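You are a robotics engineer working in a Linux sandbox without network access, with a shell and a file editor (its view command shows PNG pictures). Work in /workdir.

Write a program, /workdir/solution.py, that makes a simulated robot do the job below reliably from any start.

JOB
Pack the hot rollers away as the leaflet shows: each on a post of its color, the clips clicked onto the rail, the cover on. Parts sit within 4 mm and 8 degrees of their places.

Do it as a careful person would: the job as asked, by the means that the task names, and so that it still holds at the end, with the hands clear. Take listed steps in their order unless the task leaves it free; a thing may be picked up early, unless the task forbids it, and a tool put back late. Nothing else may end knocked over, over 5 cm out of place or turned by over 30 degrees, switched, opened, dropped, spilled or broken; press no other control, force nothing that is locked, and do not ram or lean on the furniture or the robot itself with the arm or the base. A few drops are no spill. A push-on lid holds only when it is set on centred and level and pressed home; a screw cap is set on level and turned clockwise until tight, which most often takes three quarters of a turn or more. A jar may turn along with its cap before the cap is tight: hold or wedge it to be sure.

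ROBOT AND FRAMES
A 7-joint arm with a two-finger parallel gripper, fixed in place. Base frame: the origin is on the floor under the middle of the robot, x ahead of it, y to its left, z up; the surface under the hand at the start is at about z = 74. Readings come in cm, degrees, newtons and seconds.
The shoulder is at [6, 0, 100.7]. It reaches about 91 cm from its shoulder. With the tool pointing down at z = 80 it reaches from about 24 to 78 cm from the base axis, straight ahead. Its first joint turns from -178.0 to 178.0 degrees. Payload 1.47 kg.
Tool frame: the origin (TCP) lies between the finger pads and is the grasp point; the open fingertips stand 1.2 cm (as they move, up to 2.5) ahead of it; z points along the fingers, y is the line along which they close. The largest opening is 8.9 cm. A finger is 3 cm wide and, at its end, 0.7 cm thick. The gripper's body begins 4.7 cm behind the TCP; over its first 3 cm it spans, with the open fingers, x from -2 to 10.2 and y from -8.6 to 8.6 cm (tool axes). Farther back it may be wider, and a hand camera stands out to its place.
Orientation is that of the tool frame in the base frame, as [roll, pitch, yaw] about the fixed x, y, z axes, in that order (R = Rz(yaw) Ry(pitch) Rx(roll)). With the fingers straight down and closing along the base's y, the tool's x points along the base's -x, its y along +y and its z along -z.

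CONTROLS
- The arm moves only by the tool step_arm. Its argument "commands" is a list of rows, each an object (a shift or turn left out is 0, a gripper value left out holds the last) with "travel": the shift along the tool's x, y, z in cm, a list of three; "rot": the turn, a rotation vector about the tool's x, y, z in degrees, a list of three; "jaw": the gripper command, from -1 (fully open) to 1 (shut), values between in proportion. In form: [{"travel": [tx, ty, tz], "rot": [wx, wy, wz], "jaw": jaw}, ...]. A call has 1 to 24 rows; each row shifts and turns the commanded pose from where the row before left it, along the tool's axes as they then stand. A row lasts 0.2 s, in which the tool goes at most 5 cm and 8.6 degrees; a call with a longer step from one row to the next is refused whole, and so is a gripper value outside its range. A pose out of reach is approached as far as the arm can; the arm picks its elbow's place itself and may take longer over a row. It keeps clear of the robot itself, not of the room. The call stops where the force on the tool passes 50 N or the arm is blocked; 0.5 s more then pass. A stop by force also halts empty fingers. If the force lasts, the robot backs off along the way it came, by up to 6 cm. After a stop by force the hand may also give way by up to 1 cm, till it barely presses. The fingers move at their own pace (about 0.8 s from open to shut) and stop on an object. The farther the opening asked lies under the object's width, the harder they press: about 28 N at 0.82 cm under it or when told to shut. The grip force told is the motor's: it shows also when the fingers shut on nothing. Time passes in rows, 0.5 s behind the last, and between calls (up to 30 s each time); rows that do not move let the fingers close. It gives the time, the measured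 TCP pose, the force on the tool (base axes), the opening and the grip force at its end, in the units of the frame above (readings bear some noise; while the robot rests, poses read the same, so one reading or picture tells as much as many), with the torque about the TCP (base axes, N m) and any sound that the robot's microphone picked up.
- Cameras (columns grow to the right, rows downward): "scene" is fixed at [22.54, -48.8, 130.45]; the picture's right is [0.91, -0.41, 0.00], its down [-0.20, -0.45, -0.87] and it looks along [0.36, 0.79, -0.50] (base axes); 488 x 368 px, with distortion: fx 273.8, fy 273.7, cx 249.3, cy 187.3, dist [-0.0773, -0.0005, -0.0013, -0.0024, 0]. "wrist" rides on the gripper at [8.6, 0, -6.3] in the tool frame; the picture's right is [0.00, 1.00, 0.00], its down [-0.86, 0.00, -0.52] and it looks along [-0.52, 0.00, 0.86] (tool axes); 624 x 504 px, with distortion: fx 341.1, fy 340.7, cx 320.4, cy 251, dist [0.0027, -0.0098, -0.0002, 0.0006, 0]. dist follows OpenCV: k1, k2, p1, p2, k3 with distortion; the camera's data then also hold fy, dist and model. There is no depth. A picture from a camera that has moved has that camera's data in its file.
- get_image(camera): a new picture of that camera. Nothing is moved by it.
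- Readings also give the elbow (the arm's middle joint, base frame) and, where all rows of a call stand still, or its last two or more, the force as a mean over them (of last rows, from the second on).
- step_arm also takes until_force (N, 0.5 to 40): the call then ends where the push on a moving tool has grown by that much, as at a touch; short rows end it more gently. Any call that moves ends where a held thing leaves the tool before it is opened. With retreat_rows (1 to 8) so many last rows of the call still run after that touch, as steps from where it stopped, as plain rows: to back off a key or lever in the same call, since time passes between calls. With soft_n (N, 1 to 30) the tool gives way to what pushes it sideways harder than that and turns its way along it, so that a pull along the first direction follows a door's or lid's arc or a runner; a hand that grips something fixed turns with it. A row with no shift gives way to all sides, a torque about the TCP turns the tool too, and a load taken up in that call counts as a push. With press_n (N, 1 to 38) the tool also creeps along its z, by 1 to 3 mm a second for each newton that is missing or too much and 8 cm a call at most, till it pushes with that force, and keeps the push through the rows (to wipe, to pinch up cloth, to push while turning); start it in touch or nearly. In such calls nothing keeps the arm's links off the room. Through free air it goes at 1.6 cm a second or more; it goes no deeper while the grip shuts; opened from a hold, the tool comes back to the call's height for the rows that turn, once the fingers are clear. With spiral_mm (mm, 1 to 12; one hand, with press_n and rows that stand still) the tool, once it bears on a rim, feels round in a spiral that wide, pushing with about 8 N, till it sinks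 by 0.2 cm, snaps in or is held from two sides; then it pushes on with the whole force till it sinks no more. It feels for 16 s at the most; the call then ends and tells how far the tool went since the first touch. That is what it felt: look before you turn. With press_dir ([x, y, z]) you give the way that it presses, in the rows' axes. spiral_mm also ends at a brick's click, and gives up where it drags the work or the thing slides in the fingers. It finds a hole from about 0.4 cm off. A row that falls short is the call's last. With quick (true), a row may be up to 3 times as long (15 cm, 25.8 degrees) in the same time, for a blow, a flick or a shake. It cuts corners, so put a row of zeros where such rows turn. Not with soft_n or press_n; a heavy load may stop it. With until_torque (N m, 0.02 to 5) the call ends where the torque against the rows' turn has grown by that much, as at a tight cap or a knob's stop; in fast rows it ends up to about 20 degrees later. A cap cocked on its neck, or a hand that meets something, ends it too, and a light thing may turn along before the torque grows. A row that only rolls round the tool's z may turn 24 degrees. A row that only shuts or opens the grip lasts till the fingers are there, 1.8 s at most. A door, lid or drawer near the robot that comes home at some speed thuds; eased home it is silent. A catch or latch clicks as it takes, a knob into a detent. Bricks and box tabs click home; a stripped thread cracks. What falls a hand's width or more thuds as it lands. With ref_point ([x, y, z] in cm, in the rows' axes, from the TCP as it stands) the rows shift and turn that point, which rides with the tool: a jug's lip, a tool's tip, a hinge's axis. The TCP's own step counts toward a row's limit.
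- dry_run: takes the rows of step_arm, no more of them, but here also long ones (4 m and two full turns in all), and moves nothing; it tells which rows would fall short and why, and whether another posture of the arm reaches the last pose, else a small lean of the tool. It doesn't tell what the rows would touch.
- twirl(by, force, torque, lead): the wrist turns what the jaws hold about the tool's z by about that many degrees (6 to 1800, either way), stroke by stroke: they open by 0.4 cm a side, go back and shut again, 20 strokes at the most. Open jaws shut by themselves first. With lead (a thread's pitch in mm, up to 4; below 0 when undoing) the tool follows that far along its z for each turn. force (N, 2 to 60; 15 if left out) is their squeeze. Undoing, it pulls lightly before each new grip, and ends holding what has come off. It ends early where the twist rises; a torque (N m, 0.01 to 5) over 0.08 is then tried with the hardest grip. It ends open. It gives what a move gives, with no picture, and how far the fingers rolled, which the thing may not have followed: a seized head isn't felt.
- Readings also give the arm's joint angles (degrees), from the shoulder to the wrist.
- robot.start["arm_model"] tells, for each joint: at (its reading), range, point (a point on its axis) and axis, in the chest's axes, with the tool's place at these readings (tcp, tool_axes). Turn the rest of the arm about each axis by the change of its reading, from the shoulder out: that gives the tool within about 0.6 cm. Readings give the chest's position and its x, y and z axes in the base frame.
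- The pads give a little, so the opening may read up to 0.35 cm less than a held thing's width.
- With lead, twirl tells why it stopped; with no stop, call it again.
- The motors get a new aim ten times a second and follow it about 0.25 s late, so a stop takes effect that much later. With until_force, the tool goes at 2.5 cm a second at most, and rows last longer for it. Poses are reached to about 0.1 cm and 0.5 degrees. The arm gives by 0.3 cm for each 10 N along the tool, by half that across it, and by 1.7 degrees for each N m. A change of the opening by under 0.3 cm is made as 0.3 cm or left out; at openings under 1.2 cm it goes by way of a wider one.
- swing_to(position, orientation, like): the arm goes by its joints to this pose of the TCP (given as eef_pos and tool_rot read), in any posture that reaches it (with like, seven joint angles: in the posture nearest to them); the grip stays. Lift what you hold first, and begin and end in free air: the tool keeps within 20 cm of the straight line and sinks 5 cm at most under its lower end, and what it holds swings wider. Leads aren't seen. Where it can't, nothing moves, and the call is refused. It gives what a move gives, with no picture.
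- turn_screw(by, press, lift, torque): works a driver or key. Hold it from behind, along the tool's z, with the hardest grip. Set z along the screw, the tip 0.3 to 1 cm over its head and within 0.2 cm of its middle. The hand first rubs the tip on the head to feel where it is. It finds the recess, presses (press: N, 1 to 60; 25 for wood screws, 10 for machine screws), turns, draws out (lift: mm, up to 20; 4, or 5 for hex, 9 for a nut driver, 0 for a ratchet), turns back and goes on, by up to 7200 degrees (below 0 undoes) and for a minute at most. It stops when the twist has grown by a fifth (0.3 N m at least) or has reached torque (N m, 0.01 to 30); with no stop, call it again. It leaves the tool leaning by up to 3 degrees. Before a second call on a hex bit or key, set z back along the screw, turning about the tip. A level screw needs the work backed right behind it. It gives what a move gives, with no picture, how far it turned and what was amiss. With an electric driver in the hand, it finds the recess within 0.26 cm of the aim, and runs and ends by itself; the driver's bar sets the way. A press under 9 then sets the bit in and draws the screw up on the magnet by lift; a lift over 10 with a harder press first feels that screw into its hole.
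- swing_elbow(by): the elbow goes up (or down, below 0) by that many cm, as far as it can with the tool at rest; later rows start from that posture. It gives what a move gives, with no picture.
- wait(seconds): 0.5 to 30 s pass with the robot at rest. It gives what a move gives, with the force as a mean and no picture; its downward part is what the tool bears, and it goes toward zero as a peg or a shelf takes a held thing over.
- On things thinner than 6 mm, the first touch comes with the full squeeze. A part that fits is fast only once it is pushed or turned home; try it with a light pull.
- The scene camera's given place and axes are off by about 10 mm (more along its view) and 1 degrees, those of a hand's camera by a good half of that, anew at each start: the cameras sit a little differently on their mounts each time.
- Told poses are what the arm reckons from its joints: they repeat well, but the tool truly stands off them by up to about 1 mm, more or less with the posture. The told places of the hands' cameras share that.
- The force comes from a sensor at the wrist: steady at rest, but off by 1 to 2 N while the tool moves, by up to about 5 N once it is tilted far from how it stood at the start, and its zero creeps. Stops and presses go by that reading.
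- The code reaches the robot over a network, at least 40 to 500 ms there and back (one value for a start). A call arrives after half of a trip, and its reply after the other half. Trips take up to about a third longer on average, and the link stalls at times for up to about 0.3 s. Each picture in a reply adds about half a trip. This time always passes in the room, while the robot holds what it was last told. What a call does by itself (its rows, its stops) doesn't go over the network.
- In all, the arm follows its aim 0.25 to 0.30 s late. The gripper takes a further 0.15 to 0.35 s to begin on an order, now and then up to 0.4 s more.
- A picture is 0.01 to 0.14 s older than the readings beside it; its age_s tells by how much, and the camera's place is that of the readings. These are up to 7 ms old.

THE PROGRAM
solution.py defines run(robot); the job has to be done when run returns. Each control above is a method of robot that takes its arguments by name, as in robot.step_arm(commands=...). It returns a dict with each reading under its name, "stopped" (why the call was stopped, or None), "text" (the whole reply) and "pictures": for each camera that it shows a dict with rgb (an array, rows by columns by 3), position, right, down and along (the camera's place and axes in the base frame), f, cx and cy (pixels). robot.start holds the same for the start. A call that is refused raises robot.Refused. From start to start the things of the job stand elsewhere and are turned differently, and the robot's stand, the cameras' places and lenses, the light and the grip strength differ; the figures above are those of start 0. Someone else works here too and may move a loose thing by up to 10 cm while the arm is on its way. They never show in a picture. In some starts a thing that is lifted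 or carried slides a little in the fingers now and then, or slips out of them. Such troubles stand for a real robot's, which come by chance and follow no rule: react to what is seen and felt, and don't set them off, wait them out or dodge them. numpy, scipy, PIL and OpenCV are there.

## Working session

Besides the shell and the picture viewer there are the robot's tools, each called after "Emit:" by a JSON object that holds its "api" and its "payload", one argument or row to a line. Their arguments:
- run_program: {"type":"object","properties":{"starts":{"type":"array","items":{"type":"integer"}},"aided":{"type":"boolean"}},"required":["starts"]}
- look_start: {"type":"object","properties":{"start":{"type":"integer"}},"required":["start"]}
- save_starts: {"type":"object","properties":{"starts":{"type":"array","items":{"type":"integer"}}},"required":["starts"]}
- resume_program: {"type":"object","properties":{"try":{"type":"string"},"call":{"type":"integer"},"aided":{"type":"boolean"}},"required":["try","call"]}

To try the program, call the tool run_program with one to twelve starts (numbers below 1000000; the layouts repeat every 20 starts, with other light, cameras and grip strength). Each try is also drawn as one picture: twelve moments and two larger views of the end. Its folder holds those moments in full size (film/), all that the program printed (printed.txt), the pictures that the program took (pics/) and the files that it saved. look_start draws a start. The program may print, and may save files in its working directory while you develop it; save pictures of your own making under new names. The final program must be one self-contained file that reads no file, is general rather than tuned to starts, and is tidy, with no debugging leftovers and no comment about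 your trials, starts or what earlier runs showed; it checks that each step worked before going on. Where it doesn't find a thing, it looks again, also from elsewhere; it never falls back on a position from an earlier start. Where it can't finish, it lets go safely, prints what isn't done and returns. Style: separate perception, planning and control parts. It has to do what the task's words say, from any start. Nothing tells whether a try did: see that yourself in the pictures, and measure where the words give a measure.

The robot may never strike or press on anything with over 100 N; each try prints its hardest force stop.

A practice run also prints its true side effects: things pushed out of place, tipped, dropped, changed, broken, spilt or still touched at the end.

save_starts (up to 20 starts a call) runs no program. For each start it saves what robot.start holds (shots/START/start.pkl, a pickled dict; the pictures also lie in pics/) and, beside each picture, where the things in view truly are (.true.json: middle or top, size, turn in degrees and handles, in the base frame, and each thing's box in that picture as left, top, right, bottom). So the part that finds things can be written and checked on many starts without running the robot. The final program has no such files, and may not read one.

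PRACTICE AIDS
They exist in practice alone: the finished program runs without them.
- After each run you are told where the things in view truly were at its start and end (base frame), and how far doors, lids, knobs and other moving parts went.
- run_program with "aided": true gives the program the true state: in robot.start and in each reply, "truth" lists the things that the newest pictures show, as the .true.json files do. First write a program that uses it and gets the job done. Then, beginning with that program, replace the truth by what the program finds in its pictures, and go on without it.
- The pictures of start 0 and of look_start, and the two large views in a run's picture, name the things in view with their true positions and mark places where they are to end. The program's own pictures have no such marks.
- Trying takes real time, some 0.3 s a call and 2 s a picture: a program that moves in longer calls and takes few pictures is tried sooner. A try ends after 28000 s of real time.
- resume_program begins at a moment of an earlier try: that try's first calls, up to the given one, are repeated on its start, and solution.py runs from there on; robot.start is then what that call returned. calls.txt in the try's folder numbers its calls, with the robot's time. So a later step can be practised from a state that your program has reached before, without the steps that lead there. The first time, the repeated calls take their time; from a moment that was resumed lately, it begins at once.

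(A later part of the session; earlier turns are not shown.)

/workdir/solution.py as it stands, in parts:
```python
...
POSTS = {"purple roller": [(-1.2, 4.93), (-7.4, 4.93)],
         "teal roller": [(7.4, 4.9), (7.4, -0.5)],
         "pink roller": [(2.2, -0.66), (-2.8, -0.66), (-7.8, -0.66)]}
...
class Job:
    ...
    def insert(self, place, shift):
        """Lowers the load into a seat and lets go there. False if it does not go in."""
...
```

Emit:
{"api": "run_program", "payload": {
  "starts": [405,409,411,416,408,417,413,419],
  "aided": false
}}

```text
start 405: the program ran to its end; ended at 1537 s after 685 calls; force stops 0; side effects: none; picture: runs/020_start405/film.png
truly, at the start (base frame, cm): large purple roller middle [54.4, 54.5, 78.0], turned -152.0 degrees; large purple roller middle [37.1, 51.5, 78.0], turned -163.0 degrees; medium teal roller middle [42.0, 29.8, 78.0], turned -36.0 degrees; medium teal roller middle [13.9, 29.6, 78.0], turned 146.0 degrees; small pink roller middle [55.0, 43.5, 78.0], turned -150.0 degrees; small pink roller middle [35.7, 44.5, 78.0], turned -82.0 degrees; small pink roller middle [49.5, 41.1, 78.0], turned -122.0 degrees; clear cover middle [-11.2, 44.2, 79.8], turned -10.0 degrees; claw clip middle [24.0, 32.7, 75.8], turned 137.0 degrees; claw clip middle [46.9, 52.0, 75.8], turned -61.0 degrees; claw clip middle [42.7, 40.8, 75.8], turned -34.0 degrees; claw clip middle [29.1, 30.3, 75.8], turned 52.0 degrees; claw clip middle [33.1, 30.9, 75.8], turned 84.0 degrees; claw clip middle [49.7, 35.8, 75.8], turned -176.0 degrees; claw clip middle [52.7, 61.8, 75.8], turned -38.0 degrees; roller heater middle [19.0, 49.0, 79.1], turned 0.0 degrees
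truly, at the end (base frame, cm): large purple roller middle [11.6, 54.0, 81.6], turned -36.0 degrees; large purple roller middle [17.9, 53.9, 81.6], turned -139.0 degrees; medium teal roller middle [26.5, 53.9, 81.6], turned -5.0 degrees; medium teal roller middle [26.5, 48.6, 81.6], turned 147.0 degrees; small pink roller middle [16.2, 48.4, 81.6], turned -115.0 degrees; small pink roller middle [21.2, 48.4, 81.6], turned -70.0 degrees; small pink roller middle [11.2, 48.4, 81.6], turned -79.0 degrees; clear cover middle [18.9, 49.1, 83.4], turned 0.0 degrees; claw clip middle [21.8, 43.4, 80.7], turned 179.0 degrees; claw clip middle [10.6, 43.4, 80.7], turned 0.0 degrees; claw clip middle [19.0, 43.4, 80.7], turned 0.0 degrees; claw clip middle [27.4, 43.4, 80.7], turned 0.0 degrees; claw clip middle [24.6, 43.4, 80.7], turned 180.0 degrees; claw clip middle [16.2, 43.4, 80.7], turned 0.0 degrees; claw clip middle [13.4, 43.4, 80.7], turned 0.0 degrees; roller heater middle [19.0, 49.0, 79.1], turned 0.0 degrees
purple roller: it has slipped out; looking again
teal roller: it has slipped out; looking again
clip: it has slipped out; looking again
clip: it has slipped out; looking again
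clip: the fingers closed to 0.0 cm; looking again
The rollers and clips are packed and the cover is on.

start 409: the program ran to its end; ended at 1150 s after 669 calls; force stops 0; side effects: none; picture: runs/020_start409/film.png
truly, at the start (base frame, cm): large purple roller middle [55.4, 50.2, 78.0], turned -133.0 degrees; large purple roller middle [43.3, 43.1, 78.0], turned -17.0 degrees; medium teal roller middle [43.4, 64.3, 78.0], turned 25.0 degrees; medium teal roller middle [48.7, 61.7, 78.0], turned -13.0 degrees; small pink roller middle [55.1, 43.9, 78.0], turned 105.0 degrees; small pink roller middle [34.9, 54.8, 78.0], turned -23.0 degrees; small pink roller middle [27.9, 34.9, 78.0], turned 14.0 degrees; clear cover middle [-10.1, 46.3, 79.8], turned 78.0 degrees; claw clip middle [16.9, 35.6, 75.8], turned 167.0 degrees; claw clip middle [42.5, 50.3, 75.8], turned 134.0 degrees; claw clip middle [46.9, 38.3, 75.8], turned 123.0 degrees; claw clip middle [50.7, 27.5, 75.2], turned -90.0 degrees; claw clip middle [44.2, 58.7, 75.8], turned -126.0 degrees; claw clip middle [55.6, 39.7, 75.8], turned -46.0 degrees; claw clip middle [30.9, 30.9, 75.8], turned 104.0 degrees; roller heater middle [19.0, 49.0, 79.1], turned 0.0 degrees
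truly, at the end (base frame, cm): large purple roller middle [17.9, 54.0, 81.6], turned -99.0 degrees; large purple roller middle [11.6, 54.0, 81.6], turned 14.0 degrees; medium teal roller middle [26.5, 48.6, 81.6], turned 120.0 degrees; medium teal roller middle [26.4, 54.1, 81.6], turned -92.0 degrees; small pink roller middle [11.3, 48.4, 81.6], turned 149.0 degrees; small pink roller middle [21.2, 48.4, 81.6], turned -4.0 degrees; small pink roller middle [16.2, 48.4, 81.6], turned 27.0 degrees; clear cover middle [19.2, 49.2, 83.4], turned 0.0 degrees; claw clip middle [24.7, 43.4, 80.7], turned 0.0 degrees; claw clip middle [16.3, 43.4, 80.7], turned 0.0 degrees; claw clip middle [21.9, 43.4, 80.7], turned 0.0 degrees; claw clip middle [13.5, 43.4, 80.7], turned 0.0 degrees; claw clip middle [27.5, 43.4, 80.7], turned 0.0 degrees; claw clip middle [19.1, 43.4, 80.7], turned 0.0 degrees; claw clip middle [10.7, 43.4, 80.7], turned 0.0 degrees; roller heater middle [19.1, 49.0, 79.1], turned 0.0 degrees
clip: it has slipped out; looking again
The rollers and clips are packed and the cover is on.

start 411: the program ran to its end; ended at 1337 s after 727 calls; force stops 0; side effects: none; picture: runs/020_start411/film.png
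truly, at the start (base frame, cm): large purple roller middle [11.6, 52.2, 78.0], turned -51.0 degrees; large purple roller middle [50.1, 30.4, 78.0], turned 64.0 degrees; medium teal roller middle [31.6, 24.0, 78.0], turned -17.0 degrees; medium teal roller middle [46.5, 26.1, 78.0], turned -19.0 degrees; small pink roller middle [40.2, 21.2, 78.0], turned -30.0 degrees; small pink roller middle [45.0, 40.9, 78.0], turned 118.0 degrees; small pink roller middle [58.3, 41.4, 78.0], turned -43.0 degrees; clear cover middle [2.8, 72.1, 79.8], turned -121.0 degrees; claw clip middle [30.3, 31.3, 75.8], turned -173.0 degrees; claw clip middle [46.6, 45.0, 75.8], turned 24.0 degrees; claw clip middle [57.4, 28.8, 75.1], turned -77.0 degrees; claw clip middle [55.6, 38.3, 75.8], turned 133.0 degrees; claw clip middle [37.8, 35.6, 75.8], turned -104.0 degrees; claw clip middle [31.0, 40.0, 75.8], turned 149.0 degrees; claw clip middle [35.8, 42.9, 75.8], turned -159.0 degrees; roller heater middle [26.9, 56.6, 79.1], turned -45.0 degrees
truly, at the end (base frame, cm): large purple roller middle [29.6, 61.1, 81.6], turned -71.0 degrees; large purple roller middle [25.2, 65.4, 81.6], turned 108.0 degrees; medium teal roller middle [35.6, 54.9, 81.6], turned -1.0 degrees; medium teal roller middle [31.9, 51.1, 81.6], turned 5.0 degrees; small pink roller middle [28.1, 54.7, 81.6], turned -1.0 degrees; small pink roller middle [24.5, 58.2, 81.6], turned 137.0 degrees; small pink roller middle [20.9, 61.7, 81.6], turned -10.0 degrees; clear cover middle [26.9, 56.7, 83.4], turned 135.0 degrees; claw clip middle [20.9, 54.6, 80.7], turned 135.0 degrees; claw clip middle [28.9, 46.7, 80.7], turned -45.0 degrees; claw clip middle [22.9, 52.6, 80.7], turned 135.0 degrees; claw clip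 middle [19.0, 56.6, 80.7], turned 135.0 degrees; claw clip middle [26.9, 48.7, 80.7], turned -45.0 degrees; claw clip middle [17.0, 58.6, 80.7], turned 135.0 degrees; claw clip middle [24.9, 50.7, 80.7], turned 135.0 degrees; roller heater middle [26.9, 56.6, 79.1], turned -45.0 degrees
truly, parts that move: red mailer left inner wall turns from 90 (shut) to 0 (open) degrees: 0 at the start, 0 to 0 on the way, 0 at the end; red mailer left wall top turns from 90 (shut) to 0 (open) degrees: 0 at the start, 0 to 0 on the way, 0 at the end
The rollers and clips are packed and the cover is on.

start 416: the program ran to its end; ended at 1238 s after 696 calls; force stops 0; side effects: none; picture: runs/020_start416/film.png
truly, at the start (base frame, cm): large purple roller middle [52.7, 37.7, 78.0], turned 141.0 degrees; large purple roller middle [49.0, 42.5, 78.0], turned 49.0 degrees; medium teal roller middle [75.1, 29.5, 75.4], turned 51.0 degrees; medium teal roller middle [37.3, 23.5, 78.0], turned 5.0 degrees; small pink roller middle [57.3, 22.6, 78.0], turned 16.0 degrees; small pink roller middle [52.7, 30.5, 78.0], turned -175.0 degrees; small pink roller middle [48.4, 12.7, 78.0], turned 50.0 degrees; clear cover middle [7.1, 65.3, 79.8], turned 135.0 degrees; claw clip middle [26.7, 30.1, 75.8], turned 60.0 degrees; claw clip middle [32.8, 25.9, 75.8], turned 167.0 degrees; claw clip middle [21.5, 39.5, 75.8], turned -96.0 degrees; claw clip middle [42.0, 32.7, 75.8], turned 144.0 degrees; claw clip middle [62.9, 38.2, 75.8], turned -149.0 degrees; claw clip middle [56.3, 13.7, 75.1], turned -26.0 degrees; claw clip middle [59.6, 41.4, 75.8], turned -123.0 degrees; roller heater middle [33.9, 49.5, 79.1], turned -45.0 degrees
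truly, at the end (base frame, cm): large purple roller middle [32.3, 58.3, 81.6], turned 169.0 degrees; large purple roller middle [36.6, 53.9, 81.6], turned 67.0 degrees; medium teal roller middle [42.8, 47.9, 81.6], turned 18.0 degrees; medium teal roller middle [38.9, 44.0, 81.6], turned 25.0 degrees; small pink roller middle [31.6, 51.0, 81.6], turned 62.0 degrees; small pink roller middle [35.1, 47.6, 81.6], turned -144.0 degrees; small pink roller middle [27.9, 54.6, 81.6], turned 100.0 degrees; clear cover middle [34.1, 49.5, 83.4], turned 135.0 degrees; claw clip middle [30.0, 45.6, 80.7], turned -44.0 degrees; claw clip middle [34.0, 41.6, 80.7], turned 136.0 degrees; claw clip middle [28.0, 47.5, 80.7], turned -45.0 degrees; claw clip middle [26.0, 49.5, 80.7], turned -45.0 degrees; claw clip middle [24.1, 51.5, 80.7], turned -45.0 degrees; claw clip middle [32.0, 43.6, 80.7], turned 136.0 degrees; claw clip middle [35.9, 39.6, 80.7], turned -45.0 degrees; roller heater middle [34.0, 49.5, 79.1], turned -45.0 degrees
truly, parts that move: red mailer left inner wall turns from 90 (shut) to 0 (open) degrees: 0 at the start, 0 to 0 on the way, 0 at the end
teal roller: it has slipped out; looking again
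The rollers and clips are packed and the cover is on.

start 408: the program ran to its end; ended at 1398 s after 748 calls; force stops 0; side effects: none; picture: runs/020_start408/film.png
truly, at the start (base frame, cm): large purple roller middle [52.6, 9.5, 78.0], turned -153.0 degrees; large purple roller middle [52.8, 22.8, 78.0], turned 90.0 degrees; medium teal roller middle [57.7, 22.6, 78.0], turned -107.0 degrees; medium teal roller middle [40.8, 34.7, 78.0], turned 60.0 degrees; small pink roller middle [50.8, 16.9, 78.0], turned -132.0 degrees; small pink roller middle [46.0, 6.6, 78.0], turned 170.0 degrees; small pink roller middle [68.0, 18.8, 78.0], turned 65.0 degrees; clear cover middle [51.4, 68.1, 79.8], turned -62.0 degrees; claw clip middle [42.3, 6.1, 75.8], turned 176.0 degrees; claw clip middle [57.1, 27.1, 75.8], turned 104.0 degrees; claw clip middle [40.1, 17.6, 75.8], turned -131.0 degrees; claw clip middle [37.5, 12.4, 75.2], turned -176.0 degrees; claw clip middle [64.0, 4.8, 75.8], turned 67.0 degrees; claw clip middle [69.0, 0.9, 75.3], turned -90.0 degrees; claw clip middle [40.7, 40.7, 75.8], turned 97.0 degrees; roller heater middle [59.0, 41.0, 79.1], turned -90.0 degrees
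truly, at the end (base frame, cm): large purple roller middle [63.9, 42.3, 81.6], turned 167.0 degrees; large purple roller middle [64.0, 48.5, 81.6], turned 100.0 degrees; medium teal roller middle [64.0, 33.7, 81.6], turned -94.0 degrees; medium teal roller middle [58.5, 33.7, 81.6], turned 41.0 degrees; small pink roller middle [58.3, 38.9, 81.6], turned -116.0 degrees; small pink roller middle [58.4, 48.7, 81.6], turned -138.0 degrees; small pink roller middle [58.4, 43.8, 81.6], turned 95.0 degrees; clear cover middle [59.0, 40.9, 83.4], turned -90.0 degrees; claw clip middle [53.4, 35.4, 80.7], turned -89.0 degrees; claw clip middle [53.3, 49.4, 80.7], turned 90.0 degrees; claw clip middle [53.4, 46.6, 80.7], turned -90.0 degrees; claw clip middle [53.4, 43.8, 80.7], turned 90.0 degrees; claw clip middle [53.4, 41.0, 80.7], turned 90.0 degrees; claw clip middle [53.4, 38.2, 80.7], turned -90.0 degrees; claw clip middle [53.4, 32.6, 80.7], turned 90.0 degrees; roller heater middle [59.0, 41.0, 79.1], turned -90.0 degrees
clip: it has slipped out; looking again
clip: it has slipped out; looking again
cover: it has slipped out; looking again
The rollers and clips are packed and the cover is on.

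start 417: the program ran to its end; ended at 1160 s after 650 calls; force stops 0; side effects: none; picture: runs/020_start417/film.png
truly, at the start (base frame, cm): large purple roller middle [36.9, -38.5, 78.0], turned 122.0 degrees; large purple roller middle [34.5, -52.9, 78.0], turned 94.0 degrees; medium teal roller middle [50.9, -47.8, 78.0], turned 123.0 degrees; medium teal roller middle [42.7, -57.5, 78.0], turned 5.0 degrees; small pink roller middle [50.8, -61.7, 75.1], turned -9.0 degrees; small pink roller middle [43.7, -52.3, 78.0], turned -156.0 degrees; small pink roller middle [45.1, -40.0, 78.0], turned 147.0 degrees; clear cover middle [35.7, 11.1, 79.8], turned -153.0 degrees; claw clip middle [29.5, -33.5, 75.8], turned -149.0 degrees; claw clip middle [59.9, -46.9, 75.8], turned 98.0 degrees; claw clip middle [29.7, -25.7, 75.8], turned 108.0 degrees; claw clip middle [27.8, -15.1, 75.8], turned -132.0 degrees; claw clip middle [25.3, -41.6, 75.8], turned -172.0 degrees; claw clip middle [37.7, -59.3, 75.3], turned -57.0 degrees; claw clip middle [24.7, -38.0, 75.8], turned 149.0 degrees; roller heater middle [44.0, -19.0, 79.1], turned -90.0 degrees
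truly, at the end (base frame, cm): large purple roller middle [48.9, -17.8, 81.6], turned 154.0 degrees; large purple roller middle [49.0, -11.6, 81.6], turned 139.0 degrees; medium teal roller middle [49.0, -26.4, 81.6], turned 141.0 degrees; medium teal roller middle [43.5, -26.4, 81.6], turned 26.0 degrees; small pink roller middle [43.4, -11.3, 81.6], turned 80.0 degrees; small pink roller middle [43.5, -16.1, 81.6], turned -125.0 degrees; small pink roller middle [43.5, -21.2, 81.6], turned 166.0 degrees; clear cover middle [44.1, -18.9, 83.4], turned 90.0 degrees; claw clip middle [38.4, -21.8, 80.7], turned -90.0 degrees; claw clip middle [38.4, -10.6, 80.7], turned -90.0 degrees; claw clip middle [38.4, -19.0, 80.7], turned -89.0 degrees; claw clip middle [38.4, -27.4, 80.7], turned -90.0 degrees; claw clip middle [38.4, -13.4, 80.7], turned -90.0 degrees; claw clip middle [38.4, -24.6, 80.7], turned -90.0 degrees; claw clip middle [38.4, -16.2, 80.7], turned -90.0 degrees; roller heater middle [44.0, -19.0, 79.1], turned -90.0 degrees
clip: there is no free way to it; looking again
clip: there is no free way to it; looking again
The rollers and clips are packed and the cover is on.

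start 413: the program ran to its end; ended at 1189 s after 637 calls; force stops 0; side effects: none; picture: runs/020_start413/film.png
truly, at the start (base frame, cm): large purple roller middle [71.2, 10.6, 78.0], turned 171.0 degrees; large purple roller middle [50.5, 23.8, 78.0], turned 68.0 degrees; medium teal roller middle [48.3, 7.0, 78.0], turned -104.0 degrees; medium teal roller middle [54.0, 2.4, 78.0], turned -56.0 degrees; small pink roller middle [70.1, 4.2, 78.0], turned -43.0 degrees; small pink roller middle [43.8, 41.1, 78.0], turned 50.0 degrees; small pink roller middle [59.9, 8.6, 78.0], turned -123.0 degrees; clear cover middle [55.1, 71.2, 79.8], turned -93.0 degrees; claw clip middle [41.5, 45.5, 75.8], turned 153.0 degrees; claw clip middle [40.1, 35.0, 75.8], turned -137.0 degrees; claw clip middle [37.3, 21.4, 75.2], turned 180.0 degrees; claw clip middle [71.8, 15.8, 75.8], turned 109.0 degrees; claw clip middle [41.5, 13.5, 75.8], turned 116.0 degrees; claw clip middle [43.2, 2.4, 75.8], turned -83.0 degrees; claw clip middle [68.0, 26.6, 75.8], turned -109.0 degrees; roller heater middle [59.0, 41.0, 79.1], turned -90.0 degrees
truly, at the end (base frame, cm): large purple roller middle [64.0, 48.4, 81.6], turned -157.0 degrees; large purple roller middle [64.0, 42.3, 81.6], turned -23.0 degrees; medium teal roller middle [64.0, 33.7, 81.6], turned -90.0 degrees; medium teal roller middle [58.5, 33.7, 81.6], turned -22.0 degrees; small pink roller middle [58.5, 43.9, 81.6], turned 0.0 degrees; small pink roller middle [58.4, 48.8, 81.6], turned 124.0 degrees; small pink roller middle [58.4, 38.8, 81.6], turned -90.0 degrees; clear cover middle [59.1, 40.9, 83.4], turned -90.0 degrees; claw clip middle [53.4, 32.6, 80.7], turned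 90.0 degrees; claw clip middle [53.4, 35.4, 80.7], turned 89.0 degrees; claw clip middle [53.4, 41.0, 80.7], turned 90.0 degrees; claw clip middle [53.4, 46.6, 80.7], turned -90.0 degrees; claw clip middle [53.4, 38.2, 80.7], turned -90.0 degrees; claw clip middle [53.4, 43.8, 80.7], turned 90.0 degrees; claw clip middle [53.4, 49.4, 80.7], turned -89.0 degrees; roller heater middle [59.0, 41.0, 79.1], turned -90.0 degrees
The rollers and clips are packed and the cover is on.

start 419: the program ran to its end; ended at 1543 s after 722 calls; force stops 0; side effects: none; picture: runs/020_start419/film.png
truly, at the start (base frame, cm): large purple roller middle [42.9, 20.0, 78.0], turned -157.0 degrees; large purple roller middle [60.3, 15.5, 78.0], turned 156.0 degrees; medium teal roller middle [75.5, 15.0, 78.0], turned -70.0 degrees; medium teal roller middle [52.8, 5.7, 78.0], turned -80.0 degrees; small pink roller middle [51.7, 23.3, 78.0], turned -72.0 degrees; small pink roller middle [58.5, 3.9, 78.0], turned -84.0 degrees; small pink roller middle [47.7, 0.7, 77.1], turned 82.0 degrees; clear cover middle [48.0, 66.6, 79.8], turned -179.0 degrees; claw clip middle [43.6, 52.0, 75.8], turned 127.0 degrees; claw clip middle [46.2, 6.7, 75.8], turned -166.0 degrees; claw clip middle [41.9, 0.6, 75.3], turned -90.0 degrees; claw clip middle [43.2, 34.2, 75.8], turned -91.0 degrees; claw clip middle [67.4, 2.2, 75.8], turned -96.0 degrees; claw clip middle [60.2, 23.5, 75.8], turned 107.0 degrees; claw clip middle [73.8, 7.9, 75.8], turned -172.0 degrees
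truly, at the end (base frame, cm): large purple roller middle [64.0, 42.3, 81.6], turned 121.0 degrees; large purple roller middle [63.9, 48.5, 81.6], turned -68.0 degrees; medium teal roller middle [64.0, 33.6, 81.6], turned -39.0 degrees; medium teal roller middle [58.6, 33.6, 81.6], turned -52.0 degrees; small pink roller middle [58.4, 43.9, 81.6], turned -57.0 degrees; small pink roller middle [58.4, 38.8, 81.6], turned -55.0 degrees; small pink roller middle [58.3, 48.8, 81.6], turned -129.0 degrees; clear cover middle [59.0, 41.0, 83.4], turned -90.0 degrees; claw clip middle [53.4, 38.2, 80.7], turned 90.0 degrees; claw clip middle [53.4, 41.0, 80.7], turned -90.0 degrees; claw clip middle [53.4, 43.8, 80.7], turned -89.0 degrees; claw clip middle [53.4, 32.6, 80.7], turned 90.0 degrees; claw clip middle [53.4, 46.6, 80.7], turned -90.0 degrees; claw clip middle [53.4, 35.4, 80.7], turned 90.0 degrees; claw clip middle [53.4, 49.4, 80.7], turned -90.0 degrees; roller heater middle [59.0, 41.0, 79.1], turned -90.0 degrees
truly, parts that move: red mailer left inner wall turns from 90 (shut) to 0 (open) degrees: 0 at the start, 0 to 0 on the way, 0 at the end
purple roller: it has slipped out; looking again
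The rollers and clips are packed and the cover is on.
```

View /workdir/runs/020_start408/film.png

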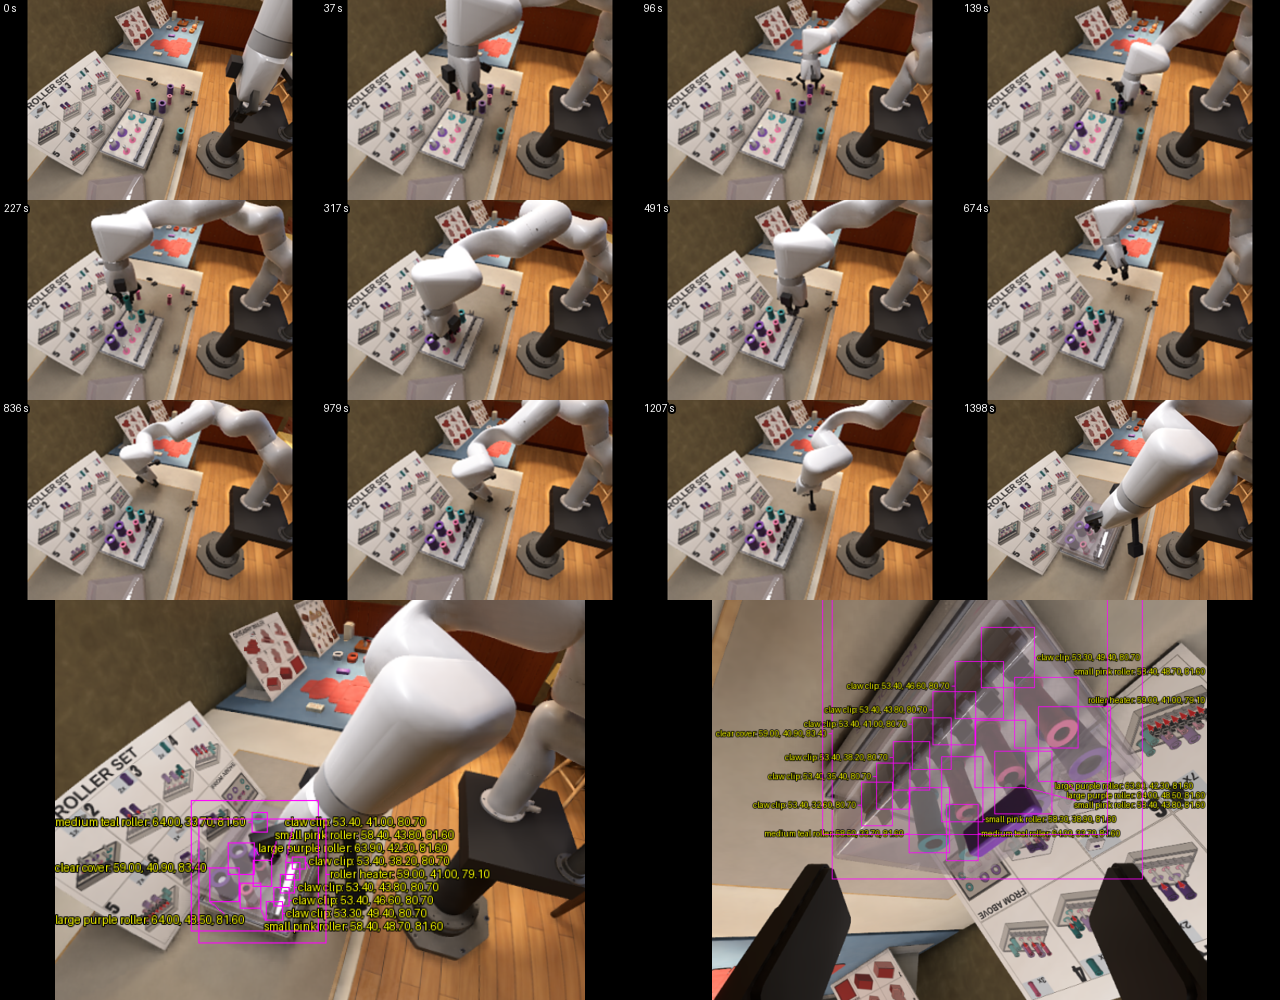

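View /workdir/runs/020_start409/film.png

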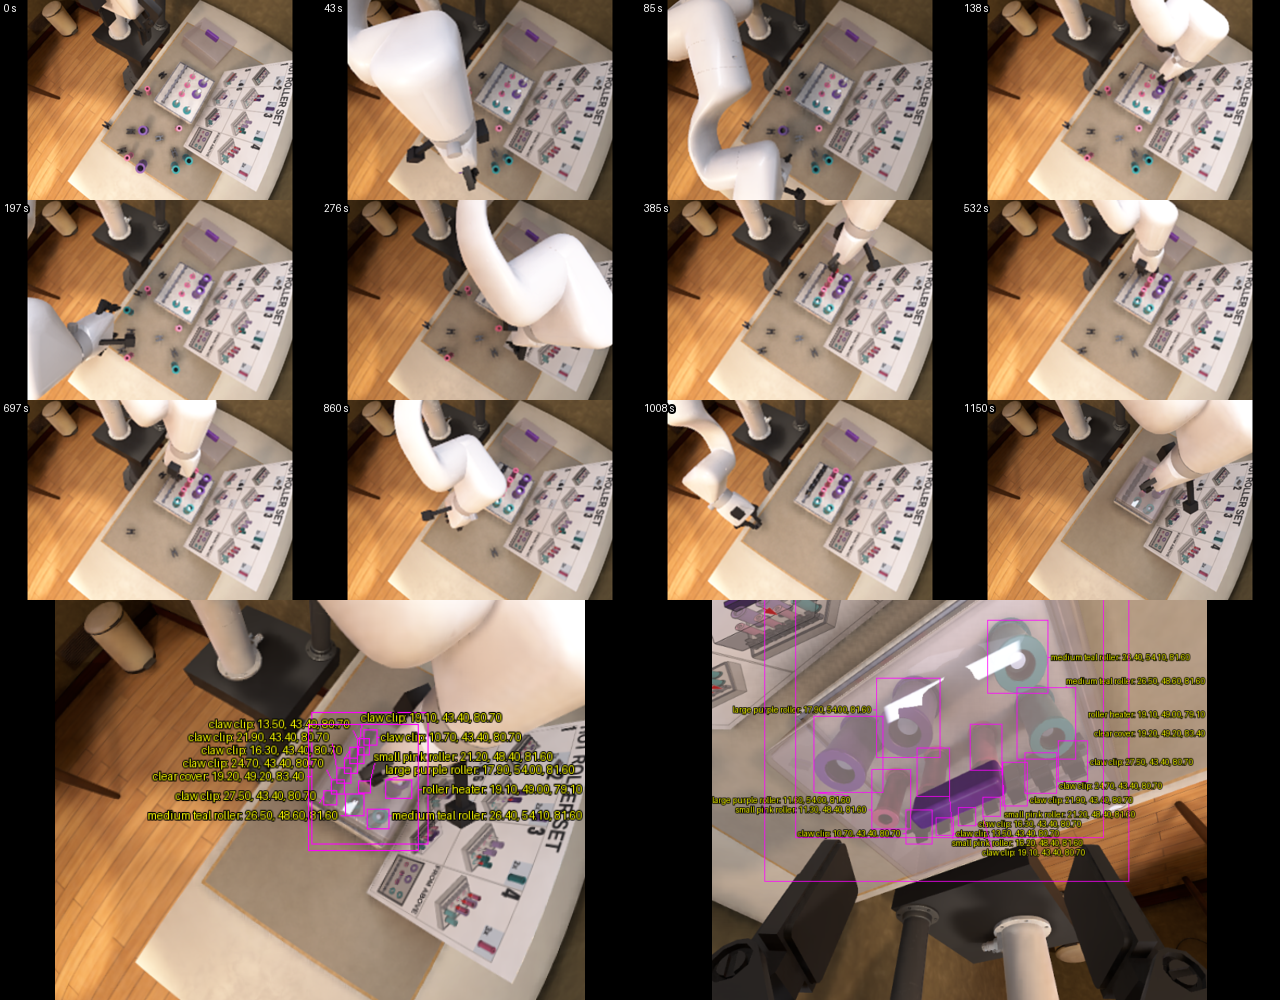

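```bash
cd /workdir; ls runs/020_start408; for d in runs/019_* runs/020_*; do echo "== $d"; cat $d/printed.txt; done; grep -n -i -E "^POSTS|^SLOT|^RAIL|^CLIP_|POST" solution.py | head -20; cmp solution.py dev/final_v2.py && echo same
```

```text
calls.txt
film
film.png
pics
printed.txt
solution.py
== runs/019_start302
clip: it has slipped out; looking again
clip: it has slipped out; looking again
The rollers and clips are packed and the cover is on.
== runs/019_start304
The rollers and clips are packed and the cover is on.
== runs/019_start307
purple roller: the fingers closed to 0.0 cm; looking again
The rollers and clips are packed and the cover is on.
== runs/019_start310
pink roller: it has slipped out; looking again
clip: the fingers closed to 0.0 cm; looking again
The rollers and clips are packed and the cover is on.
== runs/019_start312
The rollers and clips are packed and the cover is on.
== runs/019_start314
clip: it has slipped out; looking again
clip: it has slipped out; looking again
clip: there is no place to put it; looking again
The rollers and clips are packed and the cover is on.
== runs/019_start315
cover: the fingers closed to 0.0 cm; looking again
The rollers and clips are packed and the cover is on.
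== runs/019_start318
clip: the fingers met something on the way down; looking again
The rollers and clips are packed and the cover is on.
== runs/020_start405
purple roller: it has slipped out; looking again
teal roller: it has slipped out; looking again
clip: it has slipped out; looking again
clip: it has slipped out; looking again
clip: the fingers closed to 0.0 cm; looking again
The rollers and clips are packed and the cover is on.
== runs/020_start408
clip: it has slipped out; looking again
clip: it has slipped out; looking again
cover: it has slipped out; looking again
The rollers and clips are packed and the cover is on.
== runs/020_start409
clip: it has slipped out; looking again
The rollers and clips are packed and the cover is on.
== runs/020_start411
The rollers and clips are packed and the cover is on.
== runs/020_start413
The rollers and clips are packed and the cover is on.
== runs/020_start416
teal roller: it has slipped out; looking again
The rollers and clips are packed and the cover is on.
== runs/020_start417
clip: there is no free way to it; looking again
clip: there is no free way to it; looking again
The rollers and clips are packed and the cover is on.
== runs/020_start419
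purple roller: it has slipped out; looking again
The rollers and clips are packed and the cover is on.
1:"""Packs a hot roller set: rollers on their posts, clips on the rail, cover on top.
217:RAIL_Y = -5.7
218:POSTS = {"purple roller": [(-1.2, 4.93), (-7.4, 4.93)],
221:POST_RADIUS = {"purple roller": 0.97, "teal roller": 0.75, "pink roller": 0.5}
224:RAIL = Solid([box((-10, 10), (RAIL_Y - 0.4, RAIL_Y + 0.4), (DECK, 5.8)),
231:     *(drum(POST_RADIUS[name] + 0.05, (DECK, 8.4), place, 10)
232:       for name, places in POSTS.items() for place in places)], spacing=5)
271:    def __post_init__(self):
352:                [Pose(p=(*place, DECK + 3.1)) for place in POSTS[name]],
399:                       for place in POSTS[kind.name]], spacing=0.35)) for kind in ROLLERS]
400:DISC_CENTRES = np.array([(*place, DECK) for kind in ROLLERS for place in POSTS[kind.name]])
673:    probes = [(plans[kind], place) for kind in ROLLERS for place in POSTS[kind.name]]
1161:    The fingers are lined up with the part, or else with the `lane` between the heater's posts.
1229:        """A cost for postures near the end of the arm's reach or with the wrist straight."""
same
```

```bash
cd /workdir; sed -n 216,222p solution.py; cat > /tmp/chk.py <<'E'
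import numpy as np
R={
405:((19.0,49.0,0),[(11.6,54.0),(17.9,53.9)],[(26.5,53.9),(26.5,48.6)],[(16.2,48.4),(21.2,48.4),(11.2,48.4)],(18.9,49.1),[(21.8,43.4),(10.6,43.4),(19.0,43.4),(27.4,43.4),(24.6,43.4),(16.2,43.4),(13.4,43.4)]),
409:((19.1,49.0,0),[(17.9,54.0),(11.6,54.0)],[(26.5,48.6),(26.4,54.1)],[(11.3,48.4),(21.2,48.4),(16.2,48.4)],(19.2,49.2),[(24.7,43.4),(16.3,43.4),(21.9,43.4),(13.5,43.4),(27.5,43.4),(19.1,43.4),(10.7,43.4)]),
411:((26.9,56.6,-45),[(29.6,61.1),(25.2,65.4)],[(35.6,54.9),(31.9,51.1)],[(28.1,54.7),(24.5,58.2),(20.9,61.7)],(26.9,56.7),[(20.9,54.6),(28.9,46.7),(22.9,52.6),(19.0,56.6),(26.9,48.7),(17.0,58.6),(24.9,50.7)]),
416:((34.0,49.5,-45),[(32.3,58.3),(36.6,53.9)],[(42.8,47.9),(38.9,44.0)],[(31.6,51.0),(35.1,47.6),(27.9,54.6)],(34.1,49.5),[(30.0,45.6),(34.0,41.6),(28.0,47.5),(26.0,49.5),(24.1,51.5),(32.0,43.6),(35.9,39.6)]),
408:((59,41,-90),[(63.9,42.3),(64.0,48.5)],[(64.0,33.7),(58.5,33.7)],[(58.3,38.9),(58.4,48.7),(58.4,43.8)],(59.0,40.9),[(53.4,35.4),(53.3,49.4),(53.4,46.6),(53.4,43.8),(53.4,41.0),(53.4,38.2),(53.4,32.6)]),
417:((44,-19,-90),[(48.9,-17.8),(49.0,-11.6)],[(49.0,-26.4),(43.5,-26.4)],[(43.4,-11.3),(43.5,-16.1),(43.5,-21.2)],(44.1,-18.9),[(38.4,y) for y in(-21.8,-10.6,-19.0,-27.4,-13.4,-24.6,-16.2)]),
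413:((59,41,-90),[(64.0,48.4),(64.0,42.3)],[(64.0,33.7),(58.5,33.7)],[(58.5,43.9),(58.4,48.8),(58.4,38.8)],(59.1,40.9),[(53.4,y) for y in(32.6,35.4,41.0,46.6,38.2,43.8,49.4)]),
419:((59,41,-90),[(64.0,42.3),(63.9,48.5)],[(64.0,33.6),(58.6,33.6)],[(58.4,43.9),(58.4,38.8),(58.3,48.8)],(59.0,41.0),[(53.4,y) for y in(38.2,41.0,43.8,32.6,46.6,35.4,49.4)]),
}
import sys; sys.path.insert(0,'/workdir'); sys.dont_write_bytecode=True
import solution as S
for s,(h,pu,te,pi,cov,cl) in R.items():
    a=np.radians(h[2]); M=np.array([[np.cos(a),np.sin(a)],[-np.sin(a),np.cos(a)]])
    loc=lambda p:M@(np.array(p)-h[:2])
    err=lambda ps,pl:max(min(np.linalg.norm(loc(p)-q) for q in pl) for p in ps)*10
    r=max(err(pu,S.POSTS['purple roller']),err(te,S.POSTS['teal roller']),err(pi,S.POSTS['pink roller']))
    c=err(cl,[(2.8*i,S.RAIL_Y) for i in range(-3,4)])
    print(s,'rollers %.1f mm clips %.1f mm cover %.1f mm'%(r,c,err([cov],[(0,0)])))
E
python3 /tmp/chk.py; cmp solution.py dev/final_v2.py && echo unchanged
```

```text
DECK = 3.6
RAIL_Y = -5.7
POSTS = {"purple roller": [(-1.2, 4.93), (-7.4, 4.93)],
         "teal roller": [(7.4, 4.9), (7.4, -0.5)],
         "pink roller": [(2.2, -0.66), (-2.8, -0.66), (-7.8, -0.66)]}
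POST_RADIUS = {"purple roller": 0.97, "teal roller": 0.75, "pink roller": 0.5}
DISC_RADIUS = {"purple roller": 2.065, "teal roller": 1.705, "pink roller": 1.38}
405 rollers 1.4 mm clips 1.0 mm cover 1.4 mm
409 rollers 2.2 mm clips 1.0 mm cover 2.2 mm
411 rollers 1.8 mm clips 1.2 mm cover 1.0 mm
416 rollers 2.0 mm clips 1.3 mm cover 1.0 mm
408 rollers 1.4 mm clips 1.0 mm cover 1.0 mm
417 rollers 1.9 mm clips 1.0 mm cover 1.4 mm
413 rollers 1.9 mm clips 1.0 mm cover 1.4 mm
419 rollers 1.2 mm clips 1.0 mm cover 0.0 mm
unchanged
```

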